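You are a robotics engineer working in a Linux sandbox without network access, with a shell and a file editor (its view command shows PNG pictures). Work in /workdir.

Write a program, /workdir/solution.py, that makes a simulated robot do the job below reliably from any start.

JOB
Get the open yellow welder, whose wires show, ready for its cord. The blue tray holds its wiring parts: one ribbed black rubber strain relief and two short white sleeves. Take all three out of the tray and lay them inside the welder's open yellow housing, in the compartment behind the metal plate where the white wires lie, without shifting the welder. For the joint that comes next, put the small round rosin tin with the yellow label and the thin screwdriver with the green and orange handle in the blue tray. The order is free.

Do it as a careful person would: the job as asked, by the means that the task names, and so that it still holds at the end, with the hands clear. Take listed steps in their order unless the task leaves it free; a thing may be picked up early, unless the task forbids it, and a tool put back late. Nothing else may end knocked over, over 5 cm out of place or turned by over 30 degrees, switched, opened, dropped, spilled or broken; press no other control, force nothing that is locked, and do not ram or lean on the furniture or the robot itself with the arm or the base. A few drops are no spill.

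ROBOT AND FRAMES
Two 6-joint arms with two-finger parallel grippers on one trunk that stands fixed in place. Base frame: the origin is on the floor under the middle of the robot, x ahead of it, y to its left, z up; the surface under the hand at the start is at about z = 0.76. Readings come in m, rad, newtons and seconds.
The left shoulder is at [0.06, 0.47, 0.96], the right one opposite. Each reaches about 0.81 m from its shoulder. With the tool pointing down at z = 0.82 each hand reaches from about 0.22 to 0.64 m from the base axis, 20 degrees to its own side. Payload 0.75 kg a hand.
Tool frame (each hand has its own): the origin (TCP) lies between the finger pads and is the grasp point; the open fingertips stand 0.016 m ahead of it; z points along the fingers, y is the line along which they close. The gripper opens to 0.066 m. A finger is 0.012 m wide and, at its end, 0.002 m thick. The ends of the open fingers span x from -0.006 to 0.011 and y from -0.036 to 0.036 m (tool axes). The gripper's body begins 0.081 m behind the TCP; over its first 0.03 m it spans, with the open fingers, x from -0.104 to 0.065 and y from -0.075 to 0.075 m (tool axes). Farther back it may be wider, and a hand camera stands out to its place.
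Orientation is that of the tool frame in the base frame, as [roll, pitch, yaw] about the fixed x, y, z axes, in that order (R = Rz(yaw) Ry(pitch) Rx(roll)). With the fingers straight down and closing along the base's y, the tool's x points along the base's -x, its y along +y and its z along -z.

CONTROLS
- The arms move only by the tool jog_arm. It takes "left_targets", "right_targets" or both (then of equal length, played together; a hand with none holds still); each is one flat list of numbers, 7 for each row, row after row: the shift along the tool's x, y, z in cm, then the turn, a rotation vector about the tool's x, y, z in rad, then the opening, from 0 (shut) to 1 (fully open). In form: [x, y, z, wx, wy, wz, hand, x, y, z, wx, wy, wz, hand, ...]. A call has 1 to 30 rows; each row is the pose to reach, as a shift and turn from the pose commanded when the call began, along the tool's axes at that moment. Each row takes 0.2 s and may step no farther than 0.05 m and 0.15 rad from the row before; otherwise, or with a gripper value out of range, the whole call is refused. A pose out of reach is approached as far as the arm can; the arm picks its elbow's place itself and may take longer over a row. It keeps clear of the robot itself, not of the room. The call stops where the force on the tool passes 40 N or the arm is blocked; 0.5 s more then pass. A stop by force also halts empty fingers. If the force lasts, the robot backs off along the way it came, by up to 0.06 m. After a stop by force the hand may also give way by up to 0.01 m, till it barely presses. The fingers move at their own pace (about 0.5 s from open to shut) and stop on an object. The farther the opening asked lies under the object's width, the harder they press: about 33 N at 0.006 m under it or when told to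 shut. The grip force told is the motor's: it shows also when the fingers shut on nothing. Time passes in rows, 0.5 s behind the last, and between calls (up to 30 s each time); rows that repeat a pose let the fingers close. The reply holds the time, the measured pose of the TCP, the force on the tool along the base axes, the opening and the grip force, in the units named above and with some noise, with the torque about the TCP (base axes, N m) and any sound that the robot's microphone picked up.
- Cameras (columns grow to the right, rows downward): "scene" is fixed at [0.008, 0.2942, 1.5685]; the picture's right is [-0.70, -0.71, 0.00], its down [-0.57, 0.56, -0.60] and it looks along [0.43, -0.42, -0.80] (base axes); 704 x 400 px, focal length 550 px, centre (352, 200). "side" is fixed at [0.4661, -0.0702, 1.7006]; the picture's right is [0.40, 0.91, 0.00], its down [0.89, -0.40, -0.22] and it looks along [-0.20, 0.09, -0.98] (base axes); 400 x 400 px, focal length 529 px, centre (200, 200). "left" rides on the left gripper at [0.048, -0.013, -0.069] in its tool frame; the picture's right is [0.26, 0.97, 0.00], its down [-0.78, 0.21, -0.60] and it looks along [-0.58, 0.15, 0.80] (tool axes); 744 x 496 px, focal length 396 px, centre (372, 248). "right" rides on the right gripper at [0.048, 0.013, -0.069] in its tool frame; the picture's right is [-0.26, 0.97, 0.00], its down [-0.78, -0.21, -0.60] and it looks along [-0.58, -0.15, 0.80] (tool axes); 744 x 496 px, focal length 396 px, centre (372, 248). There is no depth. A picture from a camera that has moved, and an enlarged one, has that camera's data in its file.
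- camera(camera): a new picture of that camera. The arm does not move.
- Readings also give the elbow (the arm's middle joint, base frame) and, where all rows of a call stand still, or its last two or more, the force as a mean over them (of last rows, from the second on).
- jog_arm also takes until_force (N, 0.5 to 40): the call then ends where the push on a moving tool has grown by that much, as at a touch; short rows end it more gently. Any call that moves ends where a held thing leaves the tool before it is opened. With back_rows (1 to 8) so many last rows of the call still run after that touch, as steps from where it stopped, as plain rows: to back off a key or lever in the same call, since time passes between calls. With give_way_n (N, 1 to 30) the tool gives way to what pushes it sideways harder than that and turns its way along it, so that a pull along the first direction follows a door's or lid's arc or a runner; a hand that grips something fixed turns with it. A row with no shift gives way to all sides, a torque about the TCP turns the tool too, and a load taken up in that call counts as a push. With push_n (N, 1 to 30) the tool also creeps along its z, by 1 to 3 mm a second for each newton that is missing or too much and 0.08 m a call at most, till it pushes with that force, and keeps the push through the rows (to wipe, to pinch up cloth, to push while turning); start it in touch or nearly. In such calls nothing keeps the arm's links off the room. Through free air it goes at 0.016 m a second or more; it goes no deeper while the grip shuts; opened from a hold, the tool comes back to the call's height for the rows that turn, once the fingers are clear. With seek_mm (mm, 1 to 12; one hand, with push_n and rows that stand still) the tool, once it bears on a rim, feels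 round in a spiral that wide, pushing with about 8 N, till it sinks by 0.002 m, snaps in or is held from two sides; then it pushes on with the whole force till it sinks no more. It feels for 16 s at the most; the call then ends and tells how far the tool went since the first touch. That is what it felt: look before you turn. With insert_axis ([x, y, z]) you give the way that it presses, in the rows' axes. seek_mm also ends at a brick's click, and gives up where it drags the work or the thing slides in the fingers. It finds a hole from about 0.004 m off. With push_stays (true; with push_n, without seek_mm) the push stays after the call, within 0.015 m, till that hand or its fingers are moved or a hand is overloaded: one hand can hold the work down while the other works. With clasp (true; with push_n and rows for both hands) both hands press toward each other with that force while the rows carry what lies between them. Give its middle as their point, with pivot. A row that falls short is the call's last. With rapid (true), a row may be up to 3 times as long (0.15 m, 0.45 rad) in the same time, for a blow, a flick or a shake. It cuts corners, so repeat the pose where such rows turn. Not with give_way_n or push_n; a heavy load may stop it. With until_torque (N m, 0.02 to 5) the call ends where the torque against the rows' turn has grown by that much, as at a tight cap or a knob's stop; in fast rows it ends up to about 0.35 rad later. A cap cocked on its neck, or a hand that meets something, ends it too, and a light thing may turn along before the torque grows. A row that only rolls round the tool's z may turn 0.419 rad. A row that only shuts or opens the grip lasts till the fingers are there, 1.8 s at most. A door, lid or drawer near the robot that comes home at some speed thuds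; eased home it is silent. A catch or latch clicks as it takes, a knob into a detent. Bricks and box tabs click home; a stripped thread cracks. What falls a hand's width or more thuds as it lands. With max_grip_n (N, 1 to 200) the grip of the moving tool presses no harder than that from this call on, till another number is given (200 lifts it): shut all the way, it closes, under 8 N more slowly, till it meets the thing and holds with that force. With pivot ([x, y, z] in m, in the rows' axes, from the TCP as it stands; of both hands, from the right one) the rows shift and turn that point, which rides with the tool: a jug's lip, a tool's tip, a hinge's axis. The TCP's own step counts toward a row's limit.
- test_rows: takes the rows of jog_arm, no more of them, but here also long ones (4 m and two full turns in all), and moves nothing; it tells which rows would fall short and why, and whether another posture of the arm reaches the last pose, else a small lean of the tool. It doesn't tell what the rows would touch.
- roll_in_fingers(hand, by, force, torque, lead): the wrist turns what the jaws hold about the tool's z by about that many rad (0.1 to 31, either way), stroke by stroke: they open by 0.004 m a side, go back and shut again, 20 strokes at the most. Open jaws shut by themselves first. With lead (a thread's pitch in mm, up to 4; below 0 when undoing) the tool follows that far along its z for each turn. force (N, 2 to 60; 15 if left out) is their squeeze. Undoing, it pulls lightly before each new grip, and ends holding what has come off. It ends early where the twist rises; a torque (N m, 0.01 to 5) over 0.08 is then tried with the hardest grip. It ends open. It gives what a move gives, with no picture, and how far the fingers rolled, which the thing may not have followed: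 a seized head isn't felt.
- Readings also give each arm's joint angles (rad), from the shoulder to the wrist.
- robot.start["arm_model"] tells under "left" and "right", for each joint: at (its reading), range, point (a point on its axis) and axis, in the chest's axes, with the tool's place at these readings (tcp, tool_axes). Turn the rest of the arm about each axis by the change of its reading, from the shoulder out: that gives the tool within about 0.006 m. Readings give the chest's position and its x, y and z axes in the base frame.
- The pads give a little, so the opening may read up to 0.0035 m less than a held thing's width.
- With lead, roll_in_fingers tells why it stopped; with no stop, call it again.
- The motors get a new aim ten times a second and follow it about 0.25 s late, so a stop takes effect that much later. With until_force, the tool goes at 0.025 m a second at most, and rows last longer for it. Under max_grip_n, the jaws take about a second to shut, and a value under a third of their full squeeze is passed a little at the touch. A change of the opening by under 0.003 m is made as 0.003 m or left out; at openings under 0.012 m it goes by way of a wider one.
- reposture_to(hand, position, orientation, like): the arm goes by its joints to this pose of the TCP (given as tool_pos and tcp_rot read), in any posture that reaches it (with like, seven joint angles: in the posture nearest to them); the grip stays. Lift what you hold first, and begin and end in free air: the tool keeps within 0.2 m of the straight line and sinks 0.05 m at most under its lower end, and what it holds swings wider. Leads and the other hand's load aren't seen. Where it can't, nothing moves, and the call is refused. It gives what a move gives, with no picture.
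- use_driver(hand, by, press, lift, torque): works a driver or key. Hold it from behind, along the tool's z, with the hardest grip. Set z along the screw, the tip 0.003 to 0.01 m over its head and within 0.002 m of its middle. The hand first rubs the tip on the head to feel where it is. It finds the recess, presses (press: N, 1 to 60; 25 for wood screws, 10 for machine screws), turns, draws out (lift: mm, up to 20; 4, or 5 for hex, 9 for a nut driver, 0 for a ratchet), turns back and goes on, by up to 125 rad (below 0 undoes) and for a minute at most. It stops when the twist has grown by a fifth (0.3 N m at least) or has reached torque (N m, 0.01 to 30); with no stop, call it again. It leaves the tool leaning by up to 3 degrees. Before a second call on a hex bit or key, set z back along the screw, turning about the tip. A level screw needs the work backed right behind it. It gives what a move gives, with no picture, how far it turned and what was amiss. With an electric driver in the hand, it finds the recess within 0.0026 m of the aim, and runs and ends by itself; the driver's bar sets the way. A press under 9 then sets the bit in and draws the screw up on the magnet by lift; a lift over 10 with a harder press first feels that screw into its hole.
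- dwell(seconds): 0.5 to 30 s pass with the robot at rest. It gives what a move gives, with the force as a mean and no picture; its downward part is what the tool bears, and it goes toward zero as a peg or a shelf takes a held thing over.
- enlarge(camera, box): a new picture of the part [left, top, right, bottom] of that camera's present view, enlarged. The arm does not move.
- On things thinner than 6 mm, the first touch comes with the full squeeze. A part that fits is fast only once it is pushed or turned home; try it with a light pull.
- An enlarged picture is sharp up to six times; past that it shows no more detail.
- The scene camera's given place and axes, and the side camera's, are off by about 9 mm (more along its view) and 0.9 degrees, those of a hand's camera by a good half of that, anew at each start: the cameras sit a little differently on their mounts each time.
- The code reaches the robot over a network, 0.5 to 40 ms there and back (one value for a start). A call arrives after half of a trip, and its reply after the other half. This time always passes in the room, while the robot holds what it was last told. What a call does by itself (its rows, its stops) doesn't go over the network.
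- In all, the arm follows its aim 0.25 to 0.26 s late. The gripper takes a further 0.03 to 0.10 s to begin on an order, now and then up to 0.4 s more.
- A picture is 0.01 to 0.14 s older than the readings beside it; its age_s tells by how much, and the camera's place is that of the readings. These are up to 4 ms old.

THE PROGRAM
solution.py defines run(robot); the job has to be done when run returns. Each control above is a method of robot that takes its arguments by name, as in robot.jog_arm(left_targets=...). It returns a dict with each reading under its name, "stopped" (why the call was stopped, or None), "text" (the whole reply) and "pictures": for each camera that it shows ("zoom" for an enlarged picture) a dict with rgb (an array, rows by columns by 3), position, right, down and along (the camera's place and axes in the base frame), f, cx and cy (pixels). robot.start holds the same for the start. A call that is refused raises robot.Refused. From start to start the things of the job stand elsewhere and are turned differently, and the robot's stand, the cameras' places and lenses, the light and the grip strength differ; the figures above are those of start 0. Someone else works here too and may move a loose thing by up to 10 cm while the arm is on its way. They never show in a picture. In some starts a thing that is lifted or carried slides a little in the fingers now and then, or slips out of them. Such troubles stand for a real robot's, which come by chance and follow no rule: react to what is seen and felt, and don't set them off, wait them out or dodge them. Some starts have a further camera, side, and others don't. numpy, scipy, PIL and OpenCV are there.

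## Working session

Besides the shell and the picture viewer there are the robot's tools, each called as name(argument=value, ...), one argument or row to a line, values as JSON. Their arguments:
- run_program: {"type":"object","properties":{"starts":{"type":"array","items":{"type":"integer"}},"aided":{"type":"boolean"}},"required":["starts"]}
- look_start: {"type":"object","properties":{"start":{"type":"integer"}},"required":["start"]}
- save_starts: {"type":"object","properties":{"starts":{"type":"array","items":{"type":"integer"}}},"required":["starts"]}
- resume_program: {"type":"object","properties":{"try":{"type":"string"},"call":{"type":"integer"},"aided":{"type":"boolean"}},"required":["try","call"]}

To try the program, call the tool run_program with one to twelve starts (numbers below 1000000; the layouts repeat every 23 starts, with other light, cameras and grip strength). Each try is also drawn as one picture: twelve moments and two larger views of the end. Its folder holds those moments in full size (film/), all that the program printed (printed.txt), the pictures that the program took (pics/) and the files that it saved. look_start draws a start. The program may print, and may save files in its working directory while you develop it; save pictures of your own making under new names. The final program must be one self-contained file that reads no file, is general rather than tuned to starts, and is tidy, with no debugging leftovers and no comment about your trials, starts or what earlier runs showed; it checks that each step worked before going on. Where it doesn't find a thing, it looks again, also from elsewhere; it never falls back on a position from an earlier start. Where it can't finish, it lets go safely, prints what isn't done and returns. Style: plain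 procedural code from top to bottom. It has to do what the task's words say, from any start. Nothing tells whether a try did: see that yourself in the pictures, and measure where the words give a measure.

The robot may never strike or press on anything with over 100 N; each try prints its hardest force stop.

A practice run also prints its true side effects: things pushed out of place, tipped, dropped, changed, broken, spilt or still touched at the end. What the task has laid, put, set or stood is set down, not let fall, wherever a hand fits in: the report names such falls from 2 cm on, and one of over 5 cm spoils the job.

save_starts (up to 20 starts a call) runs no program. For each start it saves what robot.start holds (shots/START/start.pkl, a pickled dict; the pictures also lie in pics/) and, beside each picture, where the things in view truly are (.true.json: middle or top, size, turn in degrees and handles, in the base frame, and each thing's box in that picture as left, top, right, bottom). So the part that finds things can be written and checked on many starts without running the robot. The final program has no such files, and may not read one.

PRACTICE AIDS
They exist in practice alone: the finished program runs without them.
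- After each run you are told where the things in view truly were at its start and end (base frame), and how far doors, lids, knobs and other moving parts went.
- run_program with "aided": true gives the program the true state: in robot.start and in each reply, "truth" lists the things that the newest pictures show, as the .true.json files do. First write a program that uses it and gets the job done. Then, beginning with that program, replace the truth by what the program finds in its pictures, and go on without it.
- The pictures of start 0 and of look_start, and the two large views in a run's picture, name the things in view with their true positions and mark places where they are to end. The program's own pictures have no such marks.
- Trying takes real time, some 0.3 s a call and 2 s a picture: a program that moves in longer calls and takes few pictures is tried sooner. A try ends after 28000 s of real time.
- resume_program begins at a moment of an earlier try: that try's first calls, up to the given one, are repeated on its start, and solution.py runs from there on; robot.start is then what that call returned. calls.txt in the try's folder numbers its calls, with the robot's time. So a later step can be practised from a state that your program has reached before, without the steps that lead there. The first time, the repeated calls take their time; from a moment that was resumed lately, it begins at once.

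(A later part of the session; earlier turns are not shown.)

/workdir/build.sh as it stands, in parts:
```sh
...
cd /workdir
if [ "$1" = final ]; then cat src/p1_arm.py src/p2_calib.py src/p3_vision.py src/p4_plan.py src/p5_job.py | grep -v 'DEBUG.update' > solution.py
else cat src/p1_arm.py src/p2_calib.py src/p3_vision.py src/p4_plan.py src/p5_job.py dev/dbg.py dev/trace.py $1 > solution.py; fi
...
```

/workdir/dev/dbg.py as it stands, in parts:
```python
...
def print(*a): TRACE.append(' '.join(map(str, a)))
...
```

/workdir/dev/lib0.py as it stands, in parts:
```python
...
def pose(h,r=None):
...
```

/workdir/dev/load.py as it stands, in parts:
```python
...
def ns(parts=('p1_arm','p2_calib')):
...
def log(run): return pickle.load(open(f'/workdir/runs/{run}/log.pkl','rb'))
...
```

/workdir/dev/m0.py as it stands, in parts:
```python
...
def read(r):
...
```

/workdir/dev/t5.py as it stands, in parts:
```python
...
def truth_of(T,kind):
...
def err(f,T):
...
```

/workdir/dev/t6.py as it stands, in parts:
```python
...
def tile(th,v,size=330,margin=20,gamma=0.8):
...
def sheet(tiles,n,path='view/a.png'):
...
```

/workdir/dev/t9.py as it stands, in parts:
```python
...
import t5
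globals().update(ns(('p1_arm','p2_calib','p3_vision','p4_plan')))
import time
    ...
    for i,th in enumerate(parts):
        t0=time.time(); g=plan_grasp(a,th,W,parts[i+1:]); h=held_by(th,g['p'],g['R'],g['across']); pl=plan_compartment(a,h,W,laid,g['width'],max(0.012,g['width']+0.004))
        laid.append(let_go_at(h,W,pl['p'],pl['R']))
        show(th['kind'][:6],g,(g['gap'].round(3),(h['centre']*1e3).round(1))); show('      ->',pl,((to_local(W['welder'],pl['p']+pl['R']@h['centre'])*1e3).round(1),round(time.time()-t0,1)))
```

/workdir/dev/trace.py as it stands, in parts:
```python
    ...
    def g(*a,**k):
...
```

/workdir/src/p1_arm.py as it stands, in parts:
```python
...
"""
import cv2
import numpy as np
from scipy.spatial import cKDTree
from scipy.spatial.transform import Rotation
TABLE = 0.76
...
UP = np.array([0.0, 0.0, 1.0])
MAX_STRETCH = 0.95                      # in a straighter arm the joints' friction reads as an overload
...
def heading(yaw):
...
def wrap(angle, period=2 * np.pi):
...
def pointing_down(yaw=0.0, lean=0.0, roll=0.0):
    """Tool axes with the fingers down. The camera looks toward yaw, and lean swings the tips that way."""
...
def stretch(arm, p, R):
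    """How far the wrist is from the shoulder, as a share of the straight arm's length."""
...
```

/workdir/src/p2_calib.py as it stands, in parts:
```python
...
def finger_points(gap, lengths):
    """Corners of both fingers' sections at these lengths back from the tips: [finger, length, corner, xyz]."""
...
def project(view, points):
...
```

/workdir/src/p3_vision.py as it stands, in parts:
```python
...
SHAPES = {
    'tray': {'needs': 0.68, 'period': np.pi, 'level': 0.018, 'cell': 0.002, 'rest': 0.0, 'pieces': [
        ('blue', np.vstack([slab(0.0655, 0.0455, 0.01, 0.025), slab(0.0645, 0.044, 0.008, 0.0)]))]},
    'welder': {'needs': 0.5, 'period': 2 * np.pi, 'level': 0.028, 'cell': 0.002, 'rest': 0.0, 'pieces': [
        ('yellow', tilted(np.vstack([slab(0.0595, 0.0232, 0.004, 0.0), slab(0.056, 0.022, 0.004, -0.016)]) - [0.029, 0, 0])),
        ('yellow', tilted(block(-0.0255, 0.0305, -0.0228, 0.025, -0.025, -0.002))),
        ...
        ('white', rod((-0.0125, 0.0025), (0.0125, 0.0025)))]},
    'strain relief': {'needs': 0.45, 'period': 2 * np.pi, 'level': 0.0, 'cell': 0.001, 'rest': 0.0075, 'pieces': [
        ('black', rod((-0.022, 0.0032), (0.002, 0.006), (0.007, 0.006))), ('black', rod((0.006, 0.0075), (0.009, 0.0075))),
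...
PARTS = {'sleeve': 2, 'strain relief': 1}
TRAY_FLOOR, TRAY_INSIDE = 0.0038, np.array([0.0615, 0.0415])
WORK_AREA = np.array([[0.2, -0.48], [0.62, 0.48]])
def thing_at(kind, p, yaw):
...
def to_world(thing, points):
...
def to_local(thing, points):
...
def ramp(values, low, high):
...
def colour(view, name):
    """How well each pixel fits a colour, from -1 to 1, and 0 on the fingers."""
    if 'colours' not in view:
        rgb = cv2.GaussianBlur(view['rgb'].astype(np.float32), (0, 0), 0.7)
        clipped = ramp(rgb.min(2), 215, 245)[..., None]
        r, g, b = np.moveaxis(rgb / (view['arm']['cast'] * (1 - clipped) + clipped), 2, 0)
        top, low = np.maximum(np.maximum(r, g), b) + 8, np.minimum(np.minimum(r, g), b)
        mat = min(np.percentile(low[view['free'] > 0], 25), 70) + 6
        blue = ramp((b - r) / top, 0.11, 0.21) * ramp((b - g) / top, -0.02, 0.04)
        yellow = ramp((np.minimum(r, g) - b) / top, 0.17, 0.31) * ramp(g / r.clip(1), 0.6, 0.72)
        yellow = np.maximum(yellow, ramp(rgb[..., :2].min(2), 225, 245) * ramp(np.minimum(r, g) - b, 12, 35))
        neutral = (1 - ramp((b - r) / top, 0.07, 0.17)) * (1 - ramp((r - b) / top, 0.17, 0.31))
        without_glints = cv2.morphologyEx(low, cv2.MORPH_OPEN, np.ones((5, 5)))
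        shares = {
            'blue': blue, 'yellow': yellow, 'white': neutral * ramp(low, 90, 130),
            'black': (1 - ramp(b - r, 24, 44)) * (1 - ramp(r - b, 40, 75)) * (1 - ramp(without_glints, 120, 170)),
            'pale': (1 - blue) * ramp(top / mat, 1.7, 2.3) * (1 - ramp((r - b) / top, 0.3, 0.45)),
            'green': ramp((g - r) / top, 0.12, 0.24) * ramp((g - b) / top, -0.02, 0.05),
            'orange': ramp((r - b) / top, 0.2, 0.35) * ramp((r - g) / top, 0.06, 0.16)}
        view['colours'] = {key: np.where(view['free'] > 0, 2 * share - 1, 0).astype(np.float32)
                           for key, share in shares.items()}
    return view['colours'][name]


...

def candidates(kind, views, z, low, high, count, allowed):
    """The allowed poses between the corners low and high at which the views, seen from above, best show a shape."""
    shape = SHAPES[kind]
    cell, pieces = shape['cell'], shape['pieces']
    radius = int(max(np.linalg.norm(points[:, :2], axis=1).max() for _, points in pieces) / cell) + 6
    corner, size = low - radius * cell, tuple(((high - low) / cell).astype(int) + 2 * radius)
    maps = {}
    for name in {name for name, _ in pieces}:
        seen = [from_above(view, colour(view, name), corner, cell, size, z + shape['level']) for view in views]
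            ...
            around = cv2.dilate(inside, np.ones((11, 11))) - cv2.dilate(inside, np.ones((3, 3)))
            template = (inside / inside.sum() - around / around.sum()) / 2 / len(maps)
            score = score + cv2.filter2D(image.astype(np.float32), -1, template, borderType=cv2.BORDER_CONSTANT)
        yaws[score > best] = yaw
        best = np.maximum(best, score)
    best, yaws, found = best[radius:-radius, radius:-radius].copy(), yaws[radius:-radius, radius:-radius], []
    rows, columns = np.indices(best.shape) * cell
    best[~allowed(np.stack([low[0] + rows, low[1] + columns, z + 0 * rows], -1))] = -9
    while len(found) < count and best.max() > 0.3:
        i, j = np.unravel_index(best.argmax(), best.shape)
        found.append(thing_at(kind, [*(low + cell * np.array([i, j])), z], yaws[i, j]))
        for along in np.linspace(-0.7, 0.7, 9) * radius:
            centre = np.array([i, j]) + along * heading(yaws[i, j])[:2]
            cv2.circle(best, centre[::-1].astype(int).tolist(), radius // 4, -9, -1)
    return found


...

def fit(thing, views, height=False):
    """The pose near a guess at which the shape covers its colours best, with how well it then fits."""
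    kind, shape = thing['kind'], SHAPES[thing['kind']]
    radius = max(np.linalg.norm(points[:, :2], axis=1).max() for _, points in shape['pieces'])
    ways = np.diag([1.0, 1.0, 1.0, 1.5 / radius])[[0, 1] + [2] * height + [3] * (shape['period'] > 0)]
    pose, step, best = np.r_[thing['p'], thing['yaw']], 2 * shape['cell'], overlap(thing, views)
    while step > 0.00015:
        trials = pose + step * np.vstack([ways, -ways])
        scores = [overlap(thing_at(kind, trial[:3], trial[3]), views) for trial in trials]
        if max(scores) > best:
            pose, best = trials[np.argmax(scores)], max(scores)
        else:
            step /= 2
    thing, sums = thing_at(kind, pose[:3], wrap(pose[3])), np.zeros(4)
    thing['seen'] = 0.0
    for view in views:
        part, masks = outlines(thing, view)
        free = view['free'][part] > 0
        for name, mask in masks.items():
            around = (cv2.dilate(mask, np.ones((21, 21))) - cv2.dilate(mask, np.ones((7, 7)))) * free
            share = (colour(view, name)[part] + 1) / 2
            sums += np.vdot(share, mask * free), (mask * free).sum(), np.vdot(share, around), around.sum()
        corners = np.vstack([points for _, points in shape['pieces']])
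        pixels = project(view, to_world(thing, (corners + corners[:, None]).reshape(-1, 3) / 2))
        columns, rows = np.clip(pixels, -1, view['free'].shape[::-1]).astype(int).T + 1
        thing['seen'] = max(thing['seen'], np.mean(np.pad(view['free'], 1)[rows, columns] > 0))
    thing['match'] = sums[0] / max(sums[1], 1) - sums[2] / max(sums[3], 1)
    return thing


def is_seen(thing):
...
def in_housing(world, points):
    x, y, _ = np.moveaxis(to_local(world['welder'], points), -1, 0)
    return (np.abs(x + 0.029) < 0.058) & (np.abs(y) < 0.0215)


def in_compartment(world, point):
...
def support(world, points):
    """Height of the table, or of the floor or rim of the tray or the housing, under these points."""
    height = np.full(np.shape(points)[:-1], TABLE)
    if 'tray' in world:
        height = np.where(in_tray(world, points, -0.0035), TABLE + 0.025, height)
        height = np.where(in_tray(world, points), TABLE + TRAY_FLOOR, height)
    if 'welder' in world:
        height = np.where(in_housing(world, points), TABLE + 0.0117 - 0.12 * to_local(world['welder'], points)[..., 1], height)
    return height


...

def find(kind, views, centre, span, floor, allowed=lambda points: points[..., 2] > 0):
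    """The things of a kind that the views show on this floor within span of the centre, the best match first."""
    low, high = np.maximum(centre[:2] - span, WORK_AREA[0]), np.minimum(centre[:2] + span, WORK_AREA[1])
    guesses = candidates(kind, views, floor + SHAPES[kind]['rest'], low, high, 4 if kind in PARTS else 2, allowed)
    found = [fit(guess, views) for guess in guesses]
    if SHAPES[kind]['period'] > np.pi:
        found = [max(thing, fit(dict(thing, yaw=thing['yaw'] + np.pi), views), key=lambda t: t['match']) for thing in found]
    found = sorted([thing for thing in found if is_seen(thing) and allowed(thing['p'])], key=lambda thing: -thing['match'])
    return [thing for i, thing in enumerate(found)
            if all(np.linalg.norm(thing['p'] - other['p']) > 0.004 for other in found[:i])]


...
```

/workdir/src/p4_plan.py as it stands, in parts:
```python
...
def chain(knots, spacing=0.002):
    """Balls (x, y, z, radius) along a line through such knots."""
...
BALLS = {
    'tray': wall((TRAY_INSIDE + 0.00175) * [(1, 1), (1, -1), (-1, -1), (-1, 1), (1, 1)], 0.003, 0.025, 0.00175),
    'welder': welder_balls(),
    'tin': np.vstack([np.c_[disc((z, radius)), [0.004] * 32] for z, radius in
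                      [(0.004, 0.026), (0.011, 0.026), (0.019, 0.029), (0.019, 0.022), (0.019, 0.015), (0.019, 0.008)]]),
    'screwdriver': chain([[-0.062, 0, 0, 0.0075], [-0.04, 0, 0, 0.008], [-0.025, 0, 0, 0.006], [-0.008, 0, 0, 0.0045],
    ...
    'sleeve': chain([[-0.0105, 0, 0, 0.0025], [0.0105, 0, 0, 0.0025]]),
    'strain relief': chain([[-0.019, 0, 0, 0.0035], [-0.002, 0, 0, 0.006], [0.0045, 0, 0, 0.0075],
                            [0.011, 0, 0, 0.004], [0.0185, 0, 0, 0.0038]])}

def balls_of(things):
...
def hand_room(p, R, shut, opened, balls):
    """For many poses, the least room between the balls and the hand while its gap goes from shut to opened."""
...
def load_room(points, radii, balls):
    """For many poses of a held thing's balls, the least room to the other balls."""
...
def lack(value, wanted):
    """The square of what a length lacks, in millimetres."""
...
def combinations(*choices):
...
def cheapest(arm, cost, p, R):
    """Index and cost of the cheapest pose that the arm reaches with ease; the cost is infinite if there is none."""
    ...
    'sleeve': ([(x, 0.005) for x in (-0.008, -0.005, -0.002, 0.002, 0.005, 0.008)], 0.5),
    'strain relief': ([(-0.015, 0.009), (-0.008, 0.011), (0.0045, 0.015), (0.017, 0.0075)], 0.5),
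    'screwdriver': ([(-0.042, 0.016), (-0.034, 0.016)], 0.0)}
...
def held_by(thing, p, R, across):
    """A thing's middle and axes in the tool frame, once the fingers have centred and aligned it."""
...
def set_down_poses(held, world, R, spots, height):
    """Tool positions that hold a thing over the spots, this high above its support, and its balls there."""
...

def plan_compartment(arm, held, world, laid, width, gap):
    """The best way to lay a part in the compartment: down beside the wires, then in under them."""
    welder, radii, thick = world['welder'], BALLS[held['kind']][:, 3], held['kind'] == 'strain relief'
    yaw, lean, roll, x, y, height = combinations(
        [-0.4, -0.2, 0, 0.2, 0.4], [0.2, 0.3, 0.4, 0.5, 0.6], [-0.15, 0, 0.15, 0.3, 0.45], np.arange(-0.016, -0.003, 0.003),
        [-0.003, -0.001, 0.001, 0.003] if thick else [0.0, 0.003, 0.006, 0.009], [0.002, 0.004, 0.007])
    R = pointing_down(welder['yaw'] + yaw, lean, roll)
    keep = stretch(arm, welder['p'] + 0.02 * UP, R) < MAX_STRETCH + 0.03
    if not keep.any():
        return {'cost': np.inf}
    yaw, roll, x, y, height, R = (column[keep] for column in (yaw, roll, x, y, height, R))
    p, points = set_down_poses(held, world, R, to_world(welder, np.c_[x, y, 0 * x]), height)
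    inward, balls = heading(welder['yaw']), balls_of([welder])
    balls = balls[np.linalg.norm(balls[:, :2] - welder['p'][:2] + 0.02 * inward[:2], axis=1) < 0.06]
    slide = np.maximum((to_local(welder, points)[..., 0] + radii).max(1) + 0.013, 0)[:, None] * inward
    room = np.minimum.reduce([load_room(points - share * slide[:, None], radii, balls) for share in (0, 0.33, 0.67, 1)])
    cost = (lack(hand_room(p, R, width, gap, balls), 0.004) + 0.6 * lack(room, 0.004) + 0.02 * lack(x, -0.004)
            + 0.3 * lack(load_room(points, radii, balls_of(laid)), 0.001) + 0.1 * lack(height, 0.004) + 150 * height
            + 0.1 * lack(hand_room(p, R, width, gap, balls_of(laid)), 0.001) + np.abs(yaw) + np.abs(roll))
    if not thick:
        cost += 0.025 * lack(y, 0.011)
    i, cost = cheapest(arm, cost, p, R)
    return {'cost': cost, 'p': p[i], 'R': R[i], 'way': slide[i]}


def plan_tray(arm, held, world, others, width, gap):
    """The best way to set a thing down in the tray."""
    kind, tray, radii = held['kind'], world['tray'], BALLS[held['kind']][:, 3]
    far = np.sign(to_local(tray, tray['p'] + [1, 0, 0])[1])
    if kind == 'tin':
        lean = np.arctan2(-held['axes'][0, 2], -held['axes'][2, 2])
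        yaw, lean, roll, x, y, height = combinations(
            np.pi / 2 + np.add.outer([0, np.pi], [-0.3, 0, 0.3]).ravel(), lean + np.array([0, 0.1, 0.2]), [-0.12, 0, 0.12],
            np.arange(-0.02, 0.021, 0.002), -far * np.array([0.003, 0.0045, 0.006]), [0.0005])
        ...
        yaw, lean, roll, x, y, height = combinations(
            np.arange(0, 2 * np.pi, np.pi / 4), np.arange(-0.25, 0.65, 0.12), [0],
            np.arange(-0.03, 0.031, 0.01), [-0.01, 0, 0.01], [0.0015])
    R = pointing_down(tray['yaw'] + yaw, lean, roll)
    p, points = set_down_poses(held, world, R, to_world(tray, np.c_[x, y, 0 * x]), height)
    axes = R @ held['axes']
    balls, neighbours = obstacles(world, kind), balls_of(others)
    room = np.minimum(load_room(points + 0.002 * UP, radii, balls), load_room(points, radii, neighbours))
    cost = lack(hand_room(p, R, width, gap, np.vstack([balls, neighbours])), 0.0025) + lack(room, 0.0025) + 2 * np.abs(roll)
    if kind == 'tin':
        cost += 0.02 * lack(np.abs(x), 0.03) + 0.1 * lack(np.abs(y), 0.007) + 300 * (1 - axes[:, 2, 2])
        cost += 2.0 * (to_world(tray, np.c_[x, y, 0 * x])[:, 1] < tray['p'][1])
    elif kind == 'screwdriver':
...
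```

View /workdir/view/a.png

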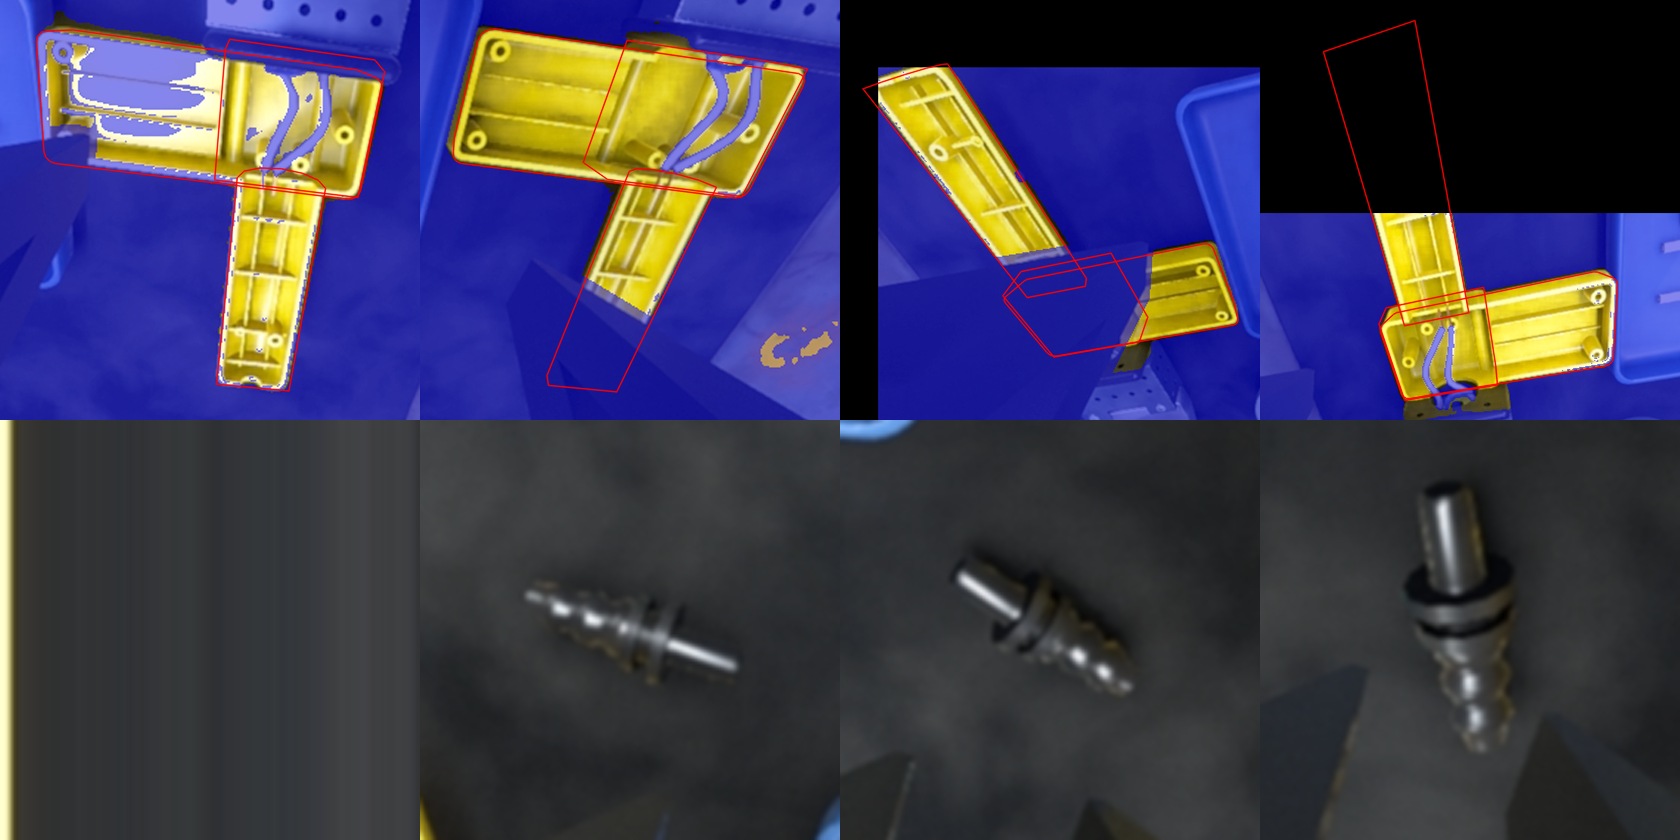

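```bash
cd /workdir && python - <<'E'
s=open('src/p3_vision.py').read()
s=s.replace("""        yellow = np.maximum(yellow, ramp(rgb[..., :2].min(2), 225, 245) * ramp(np.minimum(r, g) - b, 12, 35))
""","""        yellow = np.maximum(yellow, ramp(rgb[..., :2].min(2), 205, 235) * ramp(rgb[..., 0] - rgb[..., 2], -14, -4))
""")
s=s.replace("""        without_glints = cv2.morphologyEx(low, cv2.MORPH_OPEN, np.ones((5, 5)))
""","""        # The black rubber differs from the black mat by its glints and edges.
        without_glints = cv2.morphologyEx(low, cv2.MORPH_OPEN, np.ones((5, 5)))
        edges = cv2.morphologyEx(cv2.GaussianBlur(g, (0, 0), 0.8), cv2.MORPH_GRADIENT, np.ones((3, 3)))
        edges = cv2.morphologyEx(edges, cv2.MORPH_CLOSE, np.ones((7, 7)))
        rough = ramp(edges - np.percentile(edges[view['free'] > 0], 25), 2.5, 6.5)
""")
s=s.replace("* (1 - ramp(without_glints, 120, 170)),","* (1 - ramp(without_glints, 120, 170)) * rough,")
s=s.replace("""        height = np.where(in_housing(world, points), TABLE + 0.0117 - 0.12 * to_local(world['welder'], points)[..., 1], height)
""","""        x, y, _ = np.moveaxis(to_local(world['welder'], points), -1, 0)
        floor = TABLE + np.where(x < -0.025, 0.0145, 0.0097) - 0.12 * y
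        height = np.where(in_housing(world, points), floor, height)
""")
a=s.index("def find(kind")
s=s[:a]+'''def find(kind, views, world, centre, span, allowed=lambda world, points: points[..., 2] > 0):
    """The things of a kind that the views show at allowed places within span of the centre, the best match first."""
    shape, found = SHAPES[kind], []
    low, high = np.maximum(centre[:2] - span, WORK_AREA[0]), np.minimum(centre[:2] + span, WORK_AREA[1])
    for guess in candidates(kind, views, centre[2] + shape['rest'], low, high, partial(allowed, world)):
        if kind in PARTS:
            guess['p'][2] = support(world, guess['p']) + shape['rest']
        thing = fit(guess, views)
        if shape['period'] > np.pi:
            thing = max(thing, fit(dict(thing, yaw=thing['yaw'] + np.pi), views), key=lambda way: way['match'])
        if is_seen(thing) and allowed(world, thing['p']):
            found.append(thing)
    found.sort(key=lambda thing: -thing['match'])
    apart = 0.004 if kind == 'sleeve' else 0.03
    return [thing for i, thing in enumerate(found)
            if all(np.linalg.norm(thing['p'] - other['p']) > apart for other in found[:i])]


def parts_in_tray(views, world):
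    return [part for kind in PARTS for part in find(kind, views, world, world['tray']['p'] + TRAY_FLOOR * UP, 0.075, in_tray)]


def parts_in_housing(views, world):
    """The wiring parts in the welder's foot and compartment, as far as they can be told from its wires."""
    welder = world['welder']
    parts = [part for kind in PARTS for part in find(kind, views, world, to_world(welder, [-0.029, 0, 0.013]), 0.065, in_housing)]
    return [part for part in parts if stands_out(part, views)
            and (to_local(welder, part['p'])[0] < -0.009 or abs(np.sin(part['yaw'] - welder['yaw'])) < 0.7)]


def parts_on_table(views, world, kind, centre):
    parts = find(kind, views, world, np.r_[centre[:2], TABLE], 0.13, on_free_table)
    return [part for part in parts if stands_out(part, views)]


def stands_out(part, views):
    """False for what is rather a piece of a long edge or stripe."""
    length = np.ptp(BALLS[part['kind']][:, 0]) + 0.006
    beyond = [rate(dict(part, p=to_world(part, [way * length, 0, 0])), views) for way in (-1, 1)]
    return max(thing['match'] for thing in beyond) < 0.6 * part['match']
'''
s=s.replace("def candidates(kind, views, z, low, high, count, allowed):","def candidates(kind, views, z, low, high, allowed):")
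s=s.replace("while len(found) < count and best.max() > 0.3:","while len(found) < (5 if kind in PARTS else 2) and best.max() > 0.3:")
s=s.replace("""    thing, sums = thing_at(kind, pose[:3], wrap(pose[3])), np.zeros(4)
    thing['seen'] = 0.0
    for view in views:
""","""    return rate(thing_at(kind, pose[:3], wrap(pose[3])), views)


def rate(thing, views):
    \"\"\"Adds how much better a thing's colours fit inside its outline than around it, and the most of it in view.\"\"\"
    corners = np.vstack([points for _, points in SHAPES[thing['kind']]['pieces']])
    inner, sums = to_world(thing, (corners + corners[:, None]).reshape(-1, 3) / 2), np.zeros(4)
    thing['seen'] = 0.0
    for view in views:
""")
s=s.replace("""        corners = np.vstack([points for _, points in shape['pieces']])
        pixels = project(view, to_world(thing, (corners + corners[:, None]).reshape(-1, 3) / 2))
        columns, rows = np.clip(pixels, -1, view['free'].shape[::-1]).astype(int).T + 1
""","""        columns, rows = np.clip(project(view, inner), -1, view['free'].shape[::-1]).astype(int).T + 1
""")
s=s.replace("def fit(thing, views, height=False):","def fit(thing, views):").replace("[[0, 1] + [2] * height + [3] * (shape['period'] > 0)]","[[0, 1, 3] if shape['period'] else [0, 1]]")
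s=s.replace("""    \"\"\"The pose near a guess at which the shape covers its colours best, with how well it then fits.\"\"\"""","""    \"\"\"The pose near a guess at which the shape covers its colours best.\"\"\"""")
open('src/p3_vision.py','w').write(s)

s=open('src/p1_arm.py').read()
s=s.replace('"""\nimport cv2\n','"""\nfrom functools import partial\n\nimport cv2\n')
open('src/p1_arm.py','w').write(s)

s=open('src/p4_plan.py').read()
a=s.index("def plan_compartment"); b=s.index("def plan_tray")
s=s[:a]+'''def plan_compartment(arm, held, world, gap):
    """The best way to lay a part in the compartment: down beside the wires, then in under them."""
    welder, radii = world['welder'], BALLS[held['kind']][:, 3]
    yaw, lean, roll, x, y, height, slope = combinations(
        [-0.3, -0.15, 0, 0.15, 0.3], [0.2, 0.3, 0.4, 0.5, 0.6], [-0.12, 0, 0.12], [-0.018, -0.015, -0.012, -0.009, -0.006],
        [-0.003, -0.001, 0.001, 0.003], [0.003, 0.005, 0.008], [0.0, 0.3])
    R = pointing_down(welder['yaw'] + yaw, lean, roll)
    keep = stretch(arm, welder['p'] + 0.02 * UP, R) < MAX_STRETCH + 0.03
    if not keep.any():
        return {'cost': np.inf}
    yaw, roll, x, height, slope, R, y = (column[keep] for column in (yaw, roll, x, height, slope, R, y))
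    p, points = set_down_poses(held, world, R, to_world(welder, np.c_[x, y, 0 * x]), height)
    inward, balls = heading(welder['yaw']), balls_of([welder])
    balls = balls[np.linalg.norm(balls[:, :2] - welder['p'][:2] + 0.02 * inward[:2], axis=1) < 0.06]
    way = np.maximum((to_local(welder, points)[..., 0] + radii).max(1) + 0.013, 0)[:, None] * (inward - slope[:, None] * UP)
    tips = p[:, None] + finger_points(gap, [0.0]).reshape(-1, 3) @ R.transpose(0, 2, 1)
    room, over = np.inf, np.inf
    for share in (0, 0.33, 0.67, 1):
        load, ends = points - share * way[:, None], tips - share * way[:, None]
        room = np.minimum(room, load_room(load, radii, balls))
        over = np.minimum.reduce([over + 0 * x, (load[..., 2] - radii - support(world, load)).min(1),
                                  (ends[..., 2] - support(world, ends)).min(1)])
    cost = (0.5 * lack(hand_room(p, R, held['width'], gap, balls), 0.006) + 0.6 * lack(room, 0.0045) + lack(over, 0.0035)
            + 0.025 * lack(x, -0.004) + 100 * height + np.abs(yaw) + np.abs(roll) + slope)
    i, cost = cheapest(arm, cost, p, R)
    return {'cost': cost, 'p': p[i], 'R': R[i], 'way': way[i]}


'''+s[b:]
s=s.replace("def plan_tray(arm, held, world, others, width, gap):","def plan_tray(arm, held, world, others, gap):").replace("hand_room(p, R, width, gap, np.vstack([balls, neighbours]))","hand_room(p, R, held['width'], gap, np.vstack([balls, neighbours]))")
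s=s.replace("""    'strain relief': chain([[-0.019, 0, 0, 0.0035], [-0.002, 0, 0, 0.006], [0.0045, 0, 0, 0.0075],
                            [0.011, 0, 0, 0.004], [0.0185, 0, 0, 0.0038]])}""","""    'strain relief': chain([[-0.019, 0, 0, 0.004], [-0.002, 0, 0, 0.0062], [0.0055, 0, 0, 0.008],
                            [0.012, 0, 0, 0.0045], [0.018, 0, 0, 0.0043]])}""")
s=s.replace("(0.017, 0.0075)]","(0.017, 0.0085)]")
open('src/p4_plan.py','w').write(s)

t=open('dev/t9.py').read()
t=t.replace("h=held_by(th,g['p'],g['R'],g['across']); pl=plan_compartment(a,h,W,laid,g['width'],max(0.012,g['width']+0.004))","h=dict(held_by(th,g['p'],g['R'],g['across']),width=g['width']); pl=plan_compartment(a,h,W,max(0.012,g['width']+0.004))").replace("round(time.time()-t0,1)))","(pl['way']*1e3).round(),round(time.time()-t0,1)))")
open('dev/t9.py','w').write(t)
E
python dev/t9.py 0 1 2 2>&1 | sed 's/array//g; s/np.float64//g' | grep -e '->' -e '^[0-9]'
cat > dev/t13.py <<'E'
import sys,time; sys.path.insert(0,'dev')
import t5
from load import *
globals().update(ns(('p1_arm','p2_calib','p3_vision','p4_plan','p5_job')))
from t6 import tile,sheet
def clean(V):
    for v in V: v.pop('colours',None)
    return V
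for run in ['013_start0','013_start1','015_start2']:
    L,D=log(run); S=dict(D['snaps']); T=L[0][2]['truth']; V=[S[k] for k in (40,42,44,46)]
    W={k:fit(t5.truth_of(T,k)[0],V) for k in ('tray','welder','tin')}; print([t5.err(f,T) for f in W.values()])
    print('  ',[(f['kind'][:6],t5.err(f,T)) for f in parts_in_tray(V,W)+parts_in_housing(V,W)+[p for k in PARTS for p in parts_on_table(V,W,k,W['tray']['p'])]])
V=clean(D['V']); T=[r for n,k,r in L if 'truth' in r and any('relief' in t['name'] for t in r['truth'])][-1]['truth']
print([(f['kind'][:6],f['p'],round(f['match'],2)) for f in parts_in_housing(V[:4],W)])
tiles=[]
for U in (V[:4],V[4:6],V[4:]):
    F=parts_on_table(U,W,'strain relief',np.array([0.39,0,0])); print([t5.err(f,T) for f in F])
r=thing_at('strain relief',[0.395,-0.047,0.767],np.radians(-27+180))
for v in V[4:]:
    m=dict(v); m['rgb']=np.repeat((colour(v,'black')[...,None]*127+128).astype(np.uint8),3,2); tiles.append(tile(r,m,300,gamma=1,margin=60))
sheet(tiles,3)
E
python dev/t13.py
```

```text
0 [0.5    0.0355 0.76  ] [0.365 0.009 0.76 ]
          -> 3.8 [ 0.   0.6 -0. ] [482.9  36.5 784. ] (([-15. ,   1. ,  22.9]), ([11.,  0.,  0.]), 0.8)
          -> 3.8 [ 0.   0.6 -0. ] [482.9  36.5 784. ] (([-15. ,   1. ,  22.9]), ([11.,  0.,  0.]), 0.8)
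          -> 3.6 [ 0.   0.3 -0. ] [472.7  36.5 781.5] (([-12. ,   1. ,  21.4]), ([23.,  0., -7.]), 1.1)
1 [0.5665 0.033  0.76  ] [0.365 0.009 0.76 ]
          -> 5.9 [-0.13  0.6  -0.  ] [549.4  30.  784.2] (([-15. ,  -3. ,  23.2]), ([11.,  0.,  0.]), 0.3)
          -> 5.9 [-0.13  0.6  -0.  ] [549.4  30.  784.2] (([-15. ,  -3. ,  23.2]), ([11.,  0.,  0.]), 0.3)
          -> 10.4 [ 0.17  0.5  -0.12] [533.6  33.7 781.8] (([-18. ,   3. ,  24.8]), ([17.,  0.,  0.]), 0.5)
2 [0.45   0.0855 0.76  ] [0.315 0.059 0.76 ]
          -> 3.8 [ 0.   0.6 -0. ] [432.9  86.5 784. ] (([-15. ,   1. ,  22.9]), ([11.,  0.,  0.]), 0.9)
          -> 3.8 [ 0.   0.6 -0. ] [432.9  86.5 784. ] (([-15. ,   1. ,  22.9]), ([11.,  0.,  0.]), 0.9)
          -> 1.8 [ 0.15  0.2  -0.  ] [429.   86.2 783.3] (([-6. ,  3. , 21.7]), ([28.,  0., -8.]), 1.3)
['[ 1.8 -2.   0. ] 0.0 m0.90 s1.00', '[1.5 0.  0. ] 0.2 m0.60 s0.98', '[ 3.2 -0.8  0. ] 0.0 m0.91 s1.00']
   [('sleeve', '[ 2.3 -1.7  0.3] -1.0 m0.73 s1.00'), ('sleeve', '[ 2.3 -1.5  0.3] 0.1 m0.70 s1.00'), ('strain', '[ 2.8 -2.8 -0.7] -176.3 m0.65 s1.00'), ('sleeve', '[-59.9  59.   -3.5] -84.6 m0.61 s1.00'), ('strain', '[-94.5  -1.7  -4.5] 43.1 m0.53 s1.00')]
['[-5.  -2.5  0. ] 0.0 m0.91 s1.00', '[-5.3 -1.   0. ] -0.7 m0.59 s0.97', '[-5.  -2.3  0. ] 0.0 m0.93 s1.00']
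   [('sleeve', '[-5.9 -2.2  0.3] 1.3 m0.72 s1.00'), ('sleeve', '[-5.4 -2.2  0.3] -2.2 m0.72 s1.00'), ('strain', '[-5.  -3.8 -0.7] 178.8 m0.66 s1.00'), ('sleeve', '[-67.2  51.   -3.5] 87.1 m0.69 s0.73'), ('strain', '[-95.3 -15.5  -4.5] 20.8 m0.54 s0.94')]
['[-1.3  0.   0. ] -0.3 m0.91 s0.97', '[0.  0.3 0. ] -0.7 m0.63 s0.98', '[0.  0.3 0. ] 0.0 m0.80 s1.00']
   [('sleeve', '[-0.6 -0.1  0.3] -1.0 m0.72 s1.00'), ('sleeve', '[-0.8 -0.   0.3] 0.2 m0.71 s1.00'), ('strain', '[-0.5 -1.8 -0.7] 179.8 m0.72 s1.00')]
[('sleeve', array([0.3959, 0.0876, 0.7769]), np.float64(0.55))]
[]
['[-0.2  0.   0.5] 177.1 m0.89 s1.00']
['[-1.   0.3  0.5] 178.0 m0.90 s1.00']
```

View /workdir/view/a.png

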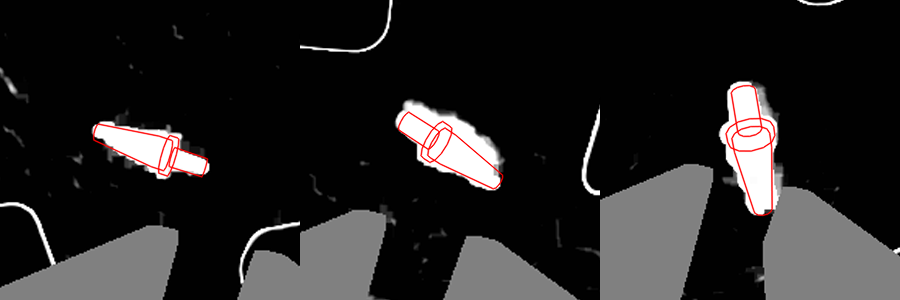

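```bash
cd /workdir && cat > dev/t14.py <<'E'
import sys,time; sys.path.insert(0,'dev')
import t5
from load import *
globals().update(ns(('p1_arm','p2_calib','p3_vision','p4_plan','p5_job')))
import t6; t6.SHAPES=SHAPES
from t6 import tile,sheet
L,D=log('013_start0')
S=dict(D['snaps']); T=L[0][2]['truth']; w=t5.truth_of(T,'welder')[0]; w['p']+=[0.002,-0.002,0]
tiles=[]
for k in (40,42,44,46):
    v=S[k]; print(k,t5.err(fit(w,[v]),T),t5.err(fit(t5.truth_of(T,'tray')[0],[v]),T))
    m=dict(v); m['rgb']=(v['rgb']*(0.45+0.55*(colour(v,'yellow')[...,None]>0))+np.array([0,0,120])*(colour(v,'yellow')[...,None]<=0)).clip(0,255).astype(np.uint8)
    if k!=44: tiles.append(tile(w,m,520,margin=8))
sheet(tiles,3)
E
python dev/t14.py
```

```text
40 [3.5 2.3 0. ] 0.0 m0.61 s0.98 [ 0.5 -2.8  0. ] 0.6 m0.94 s0.37
42 [ 1.2 -0.3  0. ] 0.0 m0.60 s0.87 [ 1.8 -1.5  0. ] 0.0 m0.96 s1.00
44 [ 2.  -2.3  0. ] -0.3 m0.80 s0.44 [ 2. -3.  0.] 0.3 m0.94 s0.94
46 [ 3.  -1.5  0. ] 0.3 m0.56 s0.86 [ 2.3 -1.   0. ] 0.8 m0.78 s0.68
```

View /workdir/view/a.png

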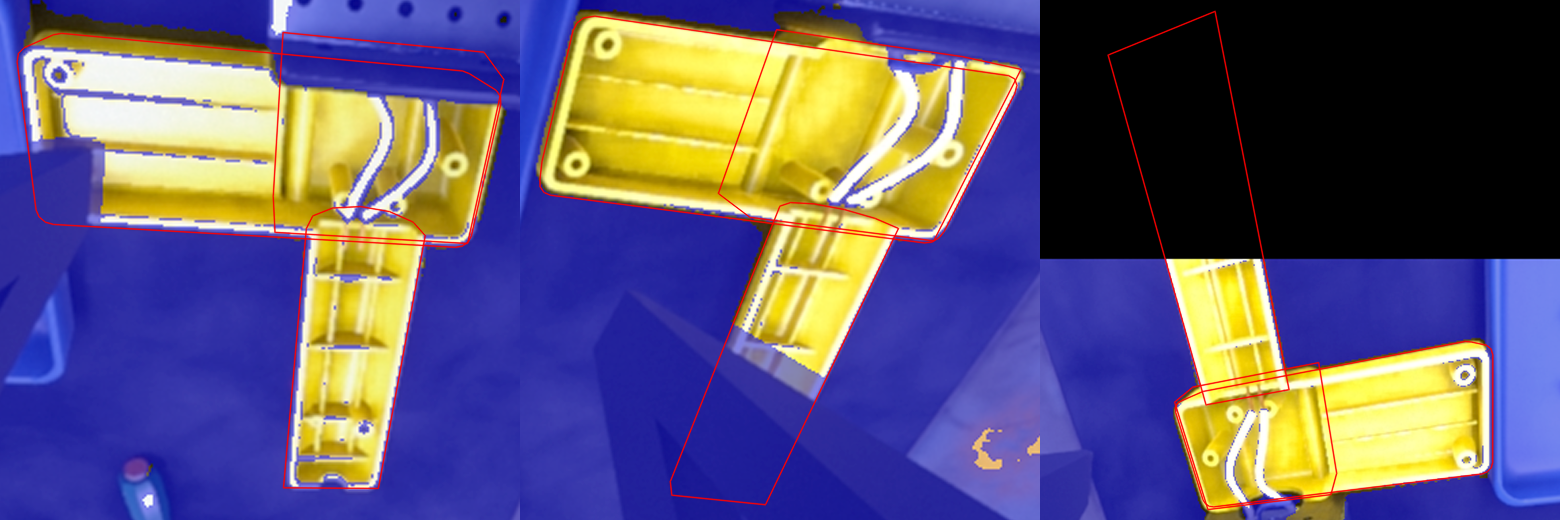

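```bash
cd /workdir && python - <<'E'
s=open('src/p3_vision.py').read()
s=s.replace("""        yellow = ramp((np.minimum(r, g) - b) / top, 0.17, 0.31) * ramp(g / r.clip(1), 0.6, 0.72)
        yellow = np.maximum(yellow, ramp(rgb[..., :2].min(2), 205, 235) * ramp(rgb[..., 0] - rgb[..., 2], -14, -4))
""","""        yellow = ramp((np.minimum(r, g) - b) / top, 0.15, 0.29) * ramp(g / r.clip(1), 0.6, 0.72) * ramp(top / mat, YL, YL + 0.5)
        yellow = np.maximum(yellow, ramp(rgb[..., :2].min(2), 190, 220) * ramp(rgb[..., 0] - rgb[..., 2], -14, -4))
""")
open('/tmp/p3.py','w').write(s)
E
cat > dev/t15.py <<'E'
import sys,time; sys.path.insert(0,'dev')
import t5
from load import *
globals().update(ns(('p1_arm','p2_calib')))
exec(open('/tmp/p3.py').read()); exec(open('src/p4_plan.py').read())
for k,f in list(globals().items()):
    if hasattr(f,'__globals__') and f.__globals__ is not globals() and 'TABLE' in f.__globals__: pass
for run in ['013_start0','013_start1','014_start0','015_start2']:
    L,D=log(run); S=dict(D['snaps']); T=L[0][2]['truth']; V=[S[k] for k in (40,42,44,46)]
    YL=0; off=np.mean([fit(t,V)['p']-t['p'] for t in t5.truth_of(T,'sleeve')],0)*[1,1,0]
    w=t5.truth_of(T,'welder')[0]; w['p']+=off
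    for YL in (0,1.5,2.0,2.5,3.0):
        for v in V: v.pop('colours',None)
        print(run,YL,[((fit(w,U)['p']-w['p'])[:2]*1e3).round(1).tolist() for U in ([V[0]],[V[1]],[V[3]],V)],round(fit(w,V)['match'],2))
E
python dev/t15.py
```

```text
013_start0 0 [[1.5, 3.8], [-0.7, 1.0], [1.0, 0.0], [0.0, 0.8]] 0.61
013_start0 1.5 [[1.0, 1.3], [-0.5, 0.5], [0.5, 0.0], [0.5, 0.3]] 0.61
013_start0 2.0 [[1.0, 0.3], [-0.2, 0.5], [0.5, 0.3], [0.8, 0.0]] 0.6
013_start0 2.5 [[1.2, -4.2], [-0.2, 0.5], [1.0, 0.3], [1.2, 0.0]] 0.55
013_start0 3.0 [[1.0, -6.5], [1.0, -0.5], [1.0, 0.3], [1.2, -0.5]] 0.48
013_start1 0 [[1.0, 3.5], [-2.7, 3.5], [1.0, -0.5], [1.2, 0.7]] 0.58
013_start1 1.5 [[1.5, 0.0], [-0.2, 0.5], [1.8, -1.0], [1.0, 0.0]] 0.61
013_start1 2.0 [[1.2, -3.5], [-0.7, 0.5], [1.5, -0.5], [1.0, -0.3]] 0.58
013_start1 2.5 [[1.5, -6.5], [0.5, 0.0], [1.5, 0.0], [1.0, 0.0]] 0.53
013_start1 3.0 [[1.7, -7.5], [0.5, 0.0], [2.2, -0.3], [2.0, -1.5]] 0.47
014_start0 0 [[1.8, 4.0], [-0.5, 1.8], [1.0, -0.8], [0.2, 1.0]] 0.61
014_start0 1.5 [[1.0, 1.8], [-0.5, 1.0], [0.5, -0.3], [0.5, 0.0]] 0.6
014_start0 2.0 [[0.8, 1.3], [0.0, 1.0], [0.5, 0.8], [1.0, 0.3]] 0.59
014_start0 2.5 [[1.7, -4.0], [0.0, 1.0], [0.5, 1.0], [1.0, 0.0]] 0.54
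014_start0 3.0 [[1.8, -6.5], [1.5, -0.3], [1.0, 0.5], [1.0, 0.0]] 0.48
015_start2 0 [[1.0, 1.8], [-1.2, 1.3], [0.5, -0.3], [0.0, 0.3]] 0.63
015_start2 1.5 [[0.0, 1.8], [-0.2, 0.0], [0.0, 0.0], [0.0, 0.3]] 0.64
015_start2 2.0 [[-0.5, 1.8], [0.0, -0.3], [0.0, 0.0], [0.0, -0.3]] 0.63
015_start2 2.5 [[-0.5, 1.5], [-0.7, 0.5], [0.0, 0.0], [0.0, 0.0]] 0.6
015_start2 3.0 [[0.0, 1.8], [0.0, 0.5], [0.0, 0.0], [0.5, -0.3]] 0.56
```

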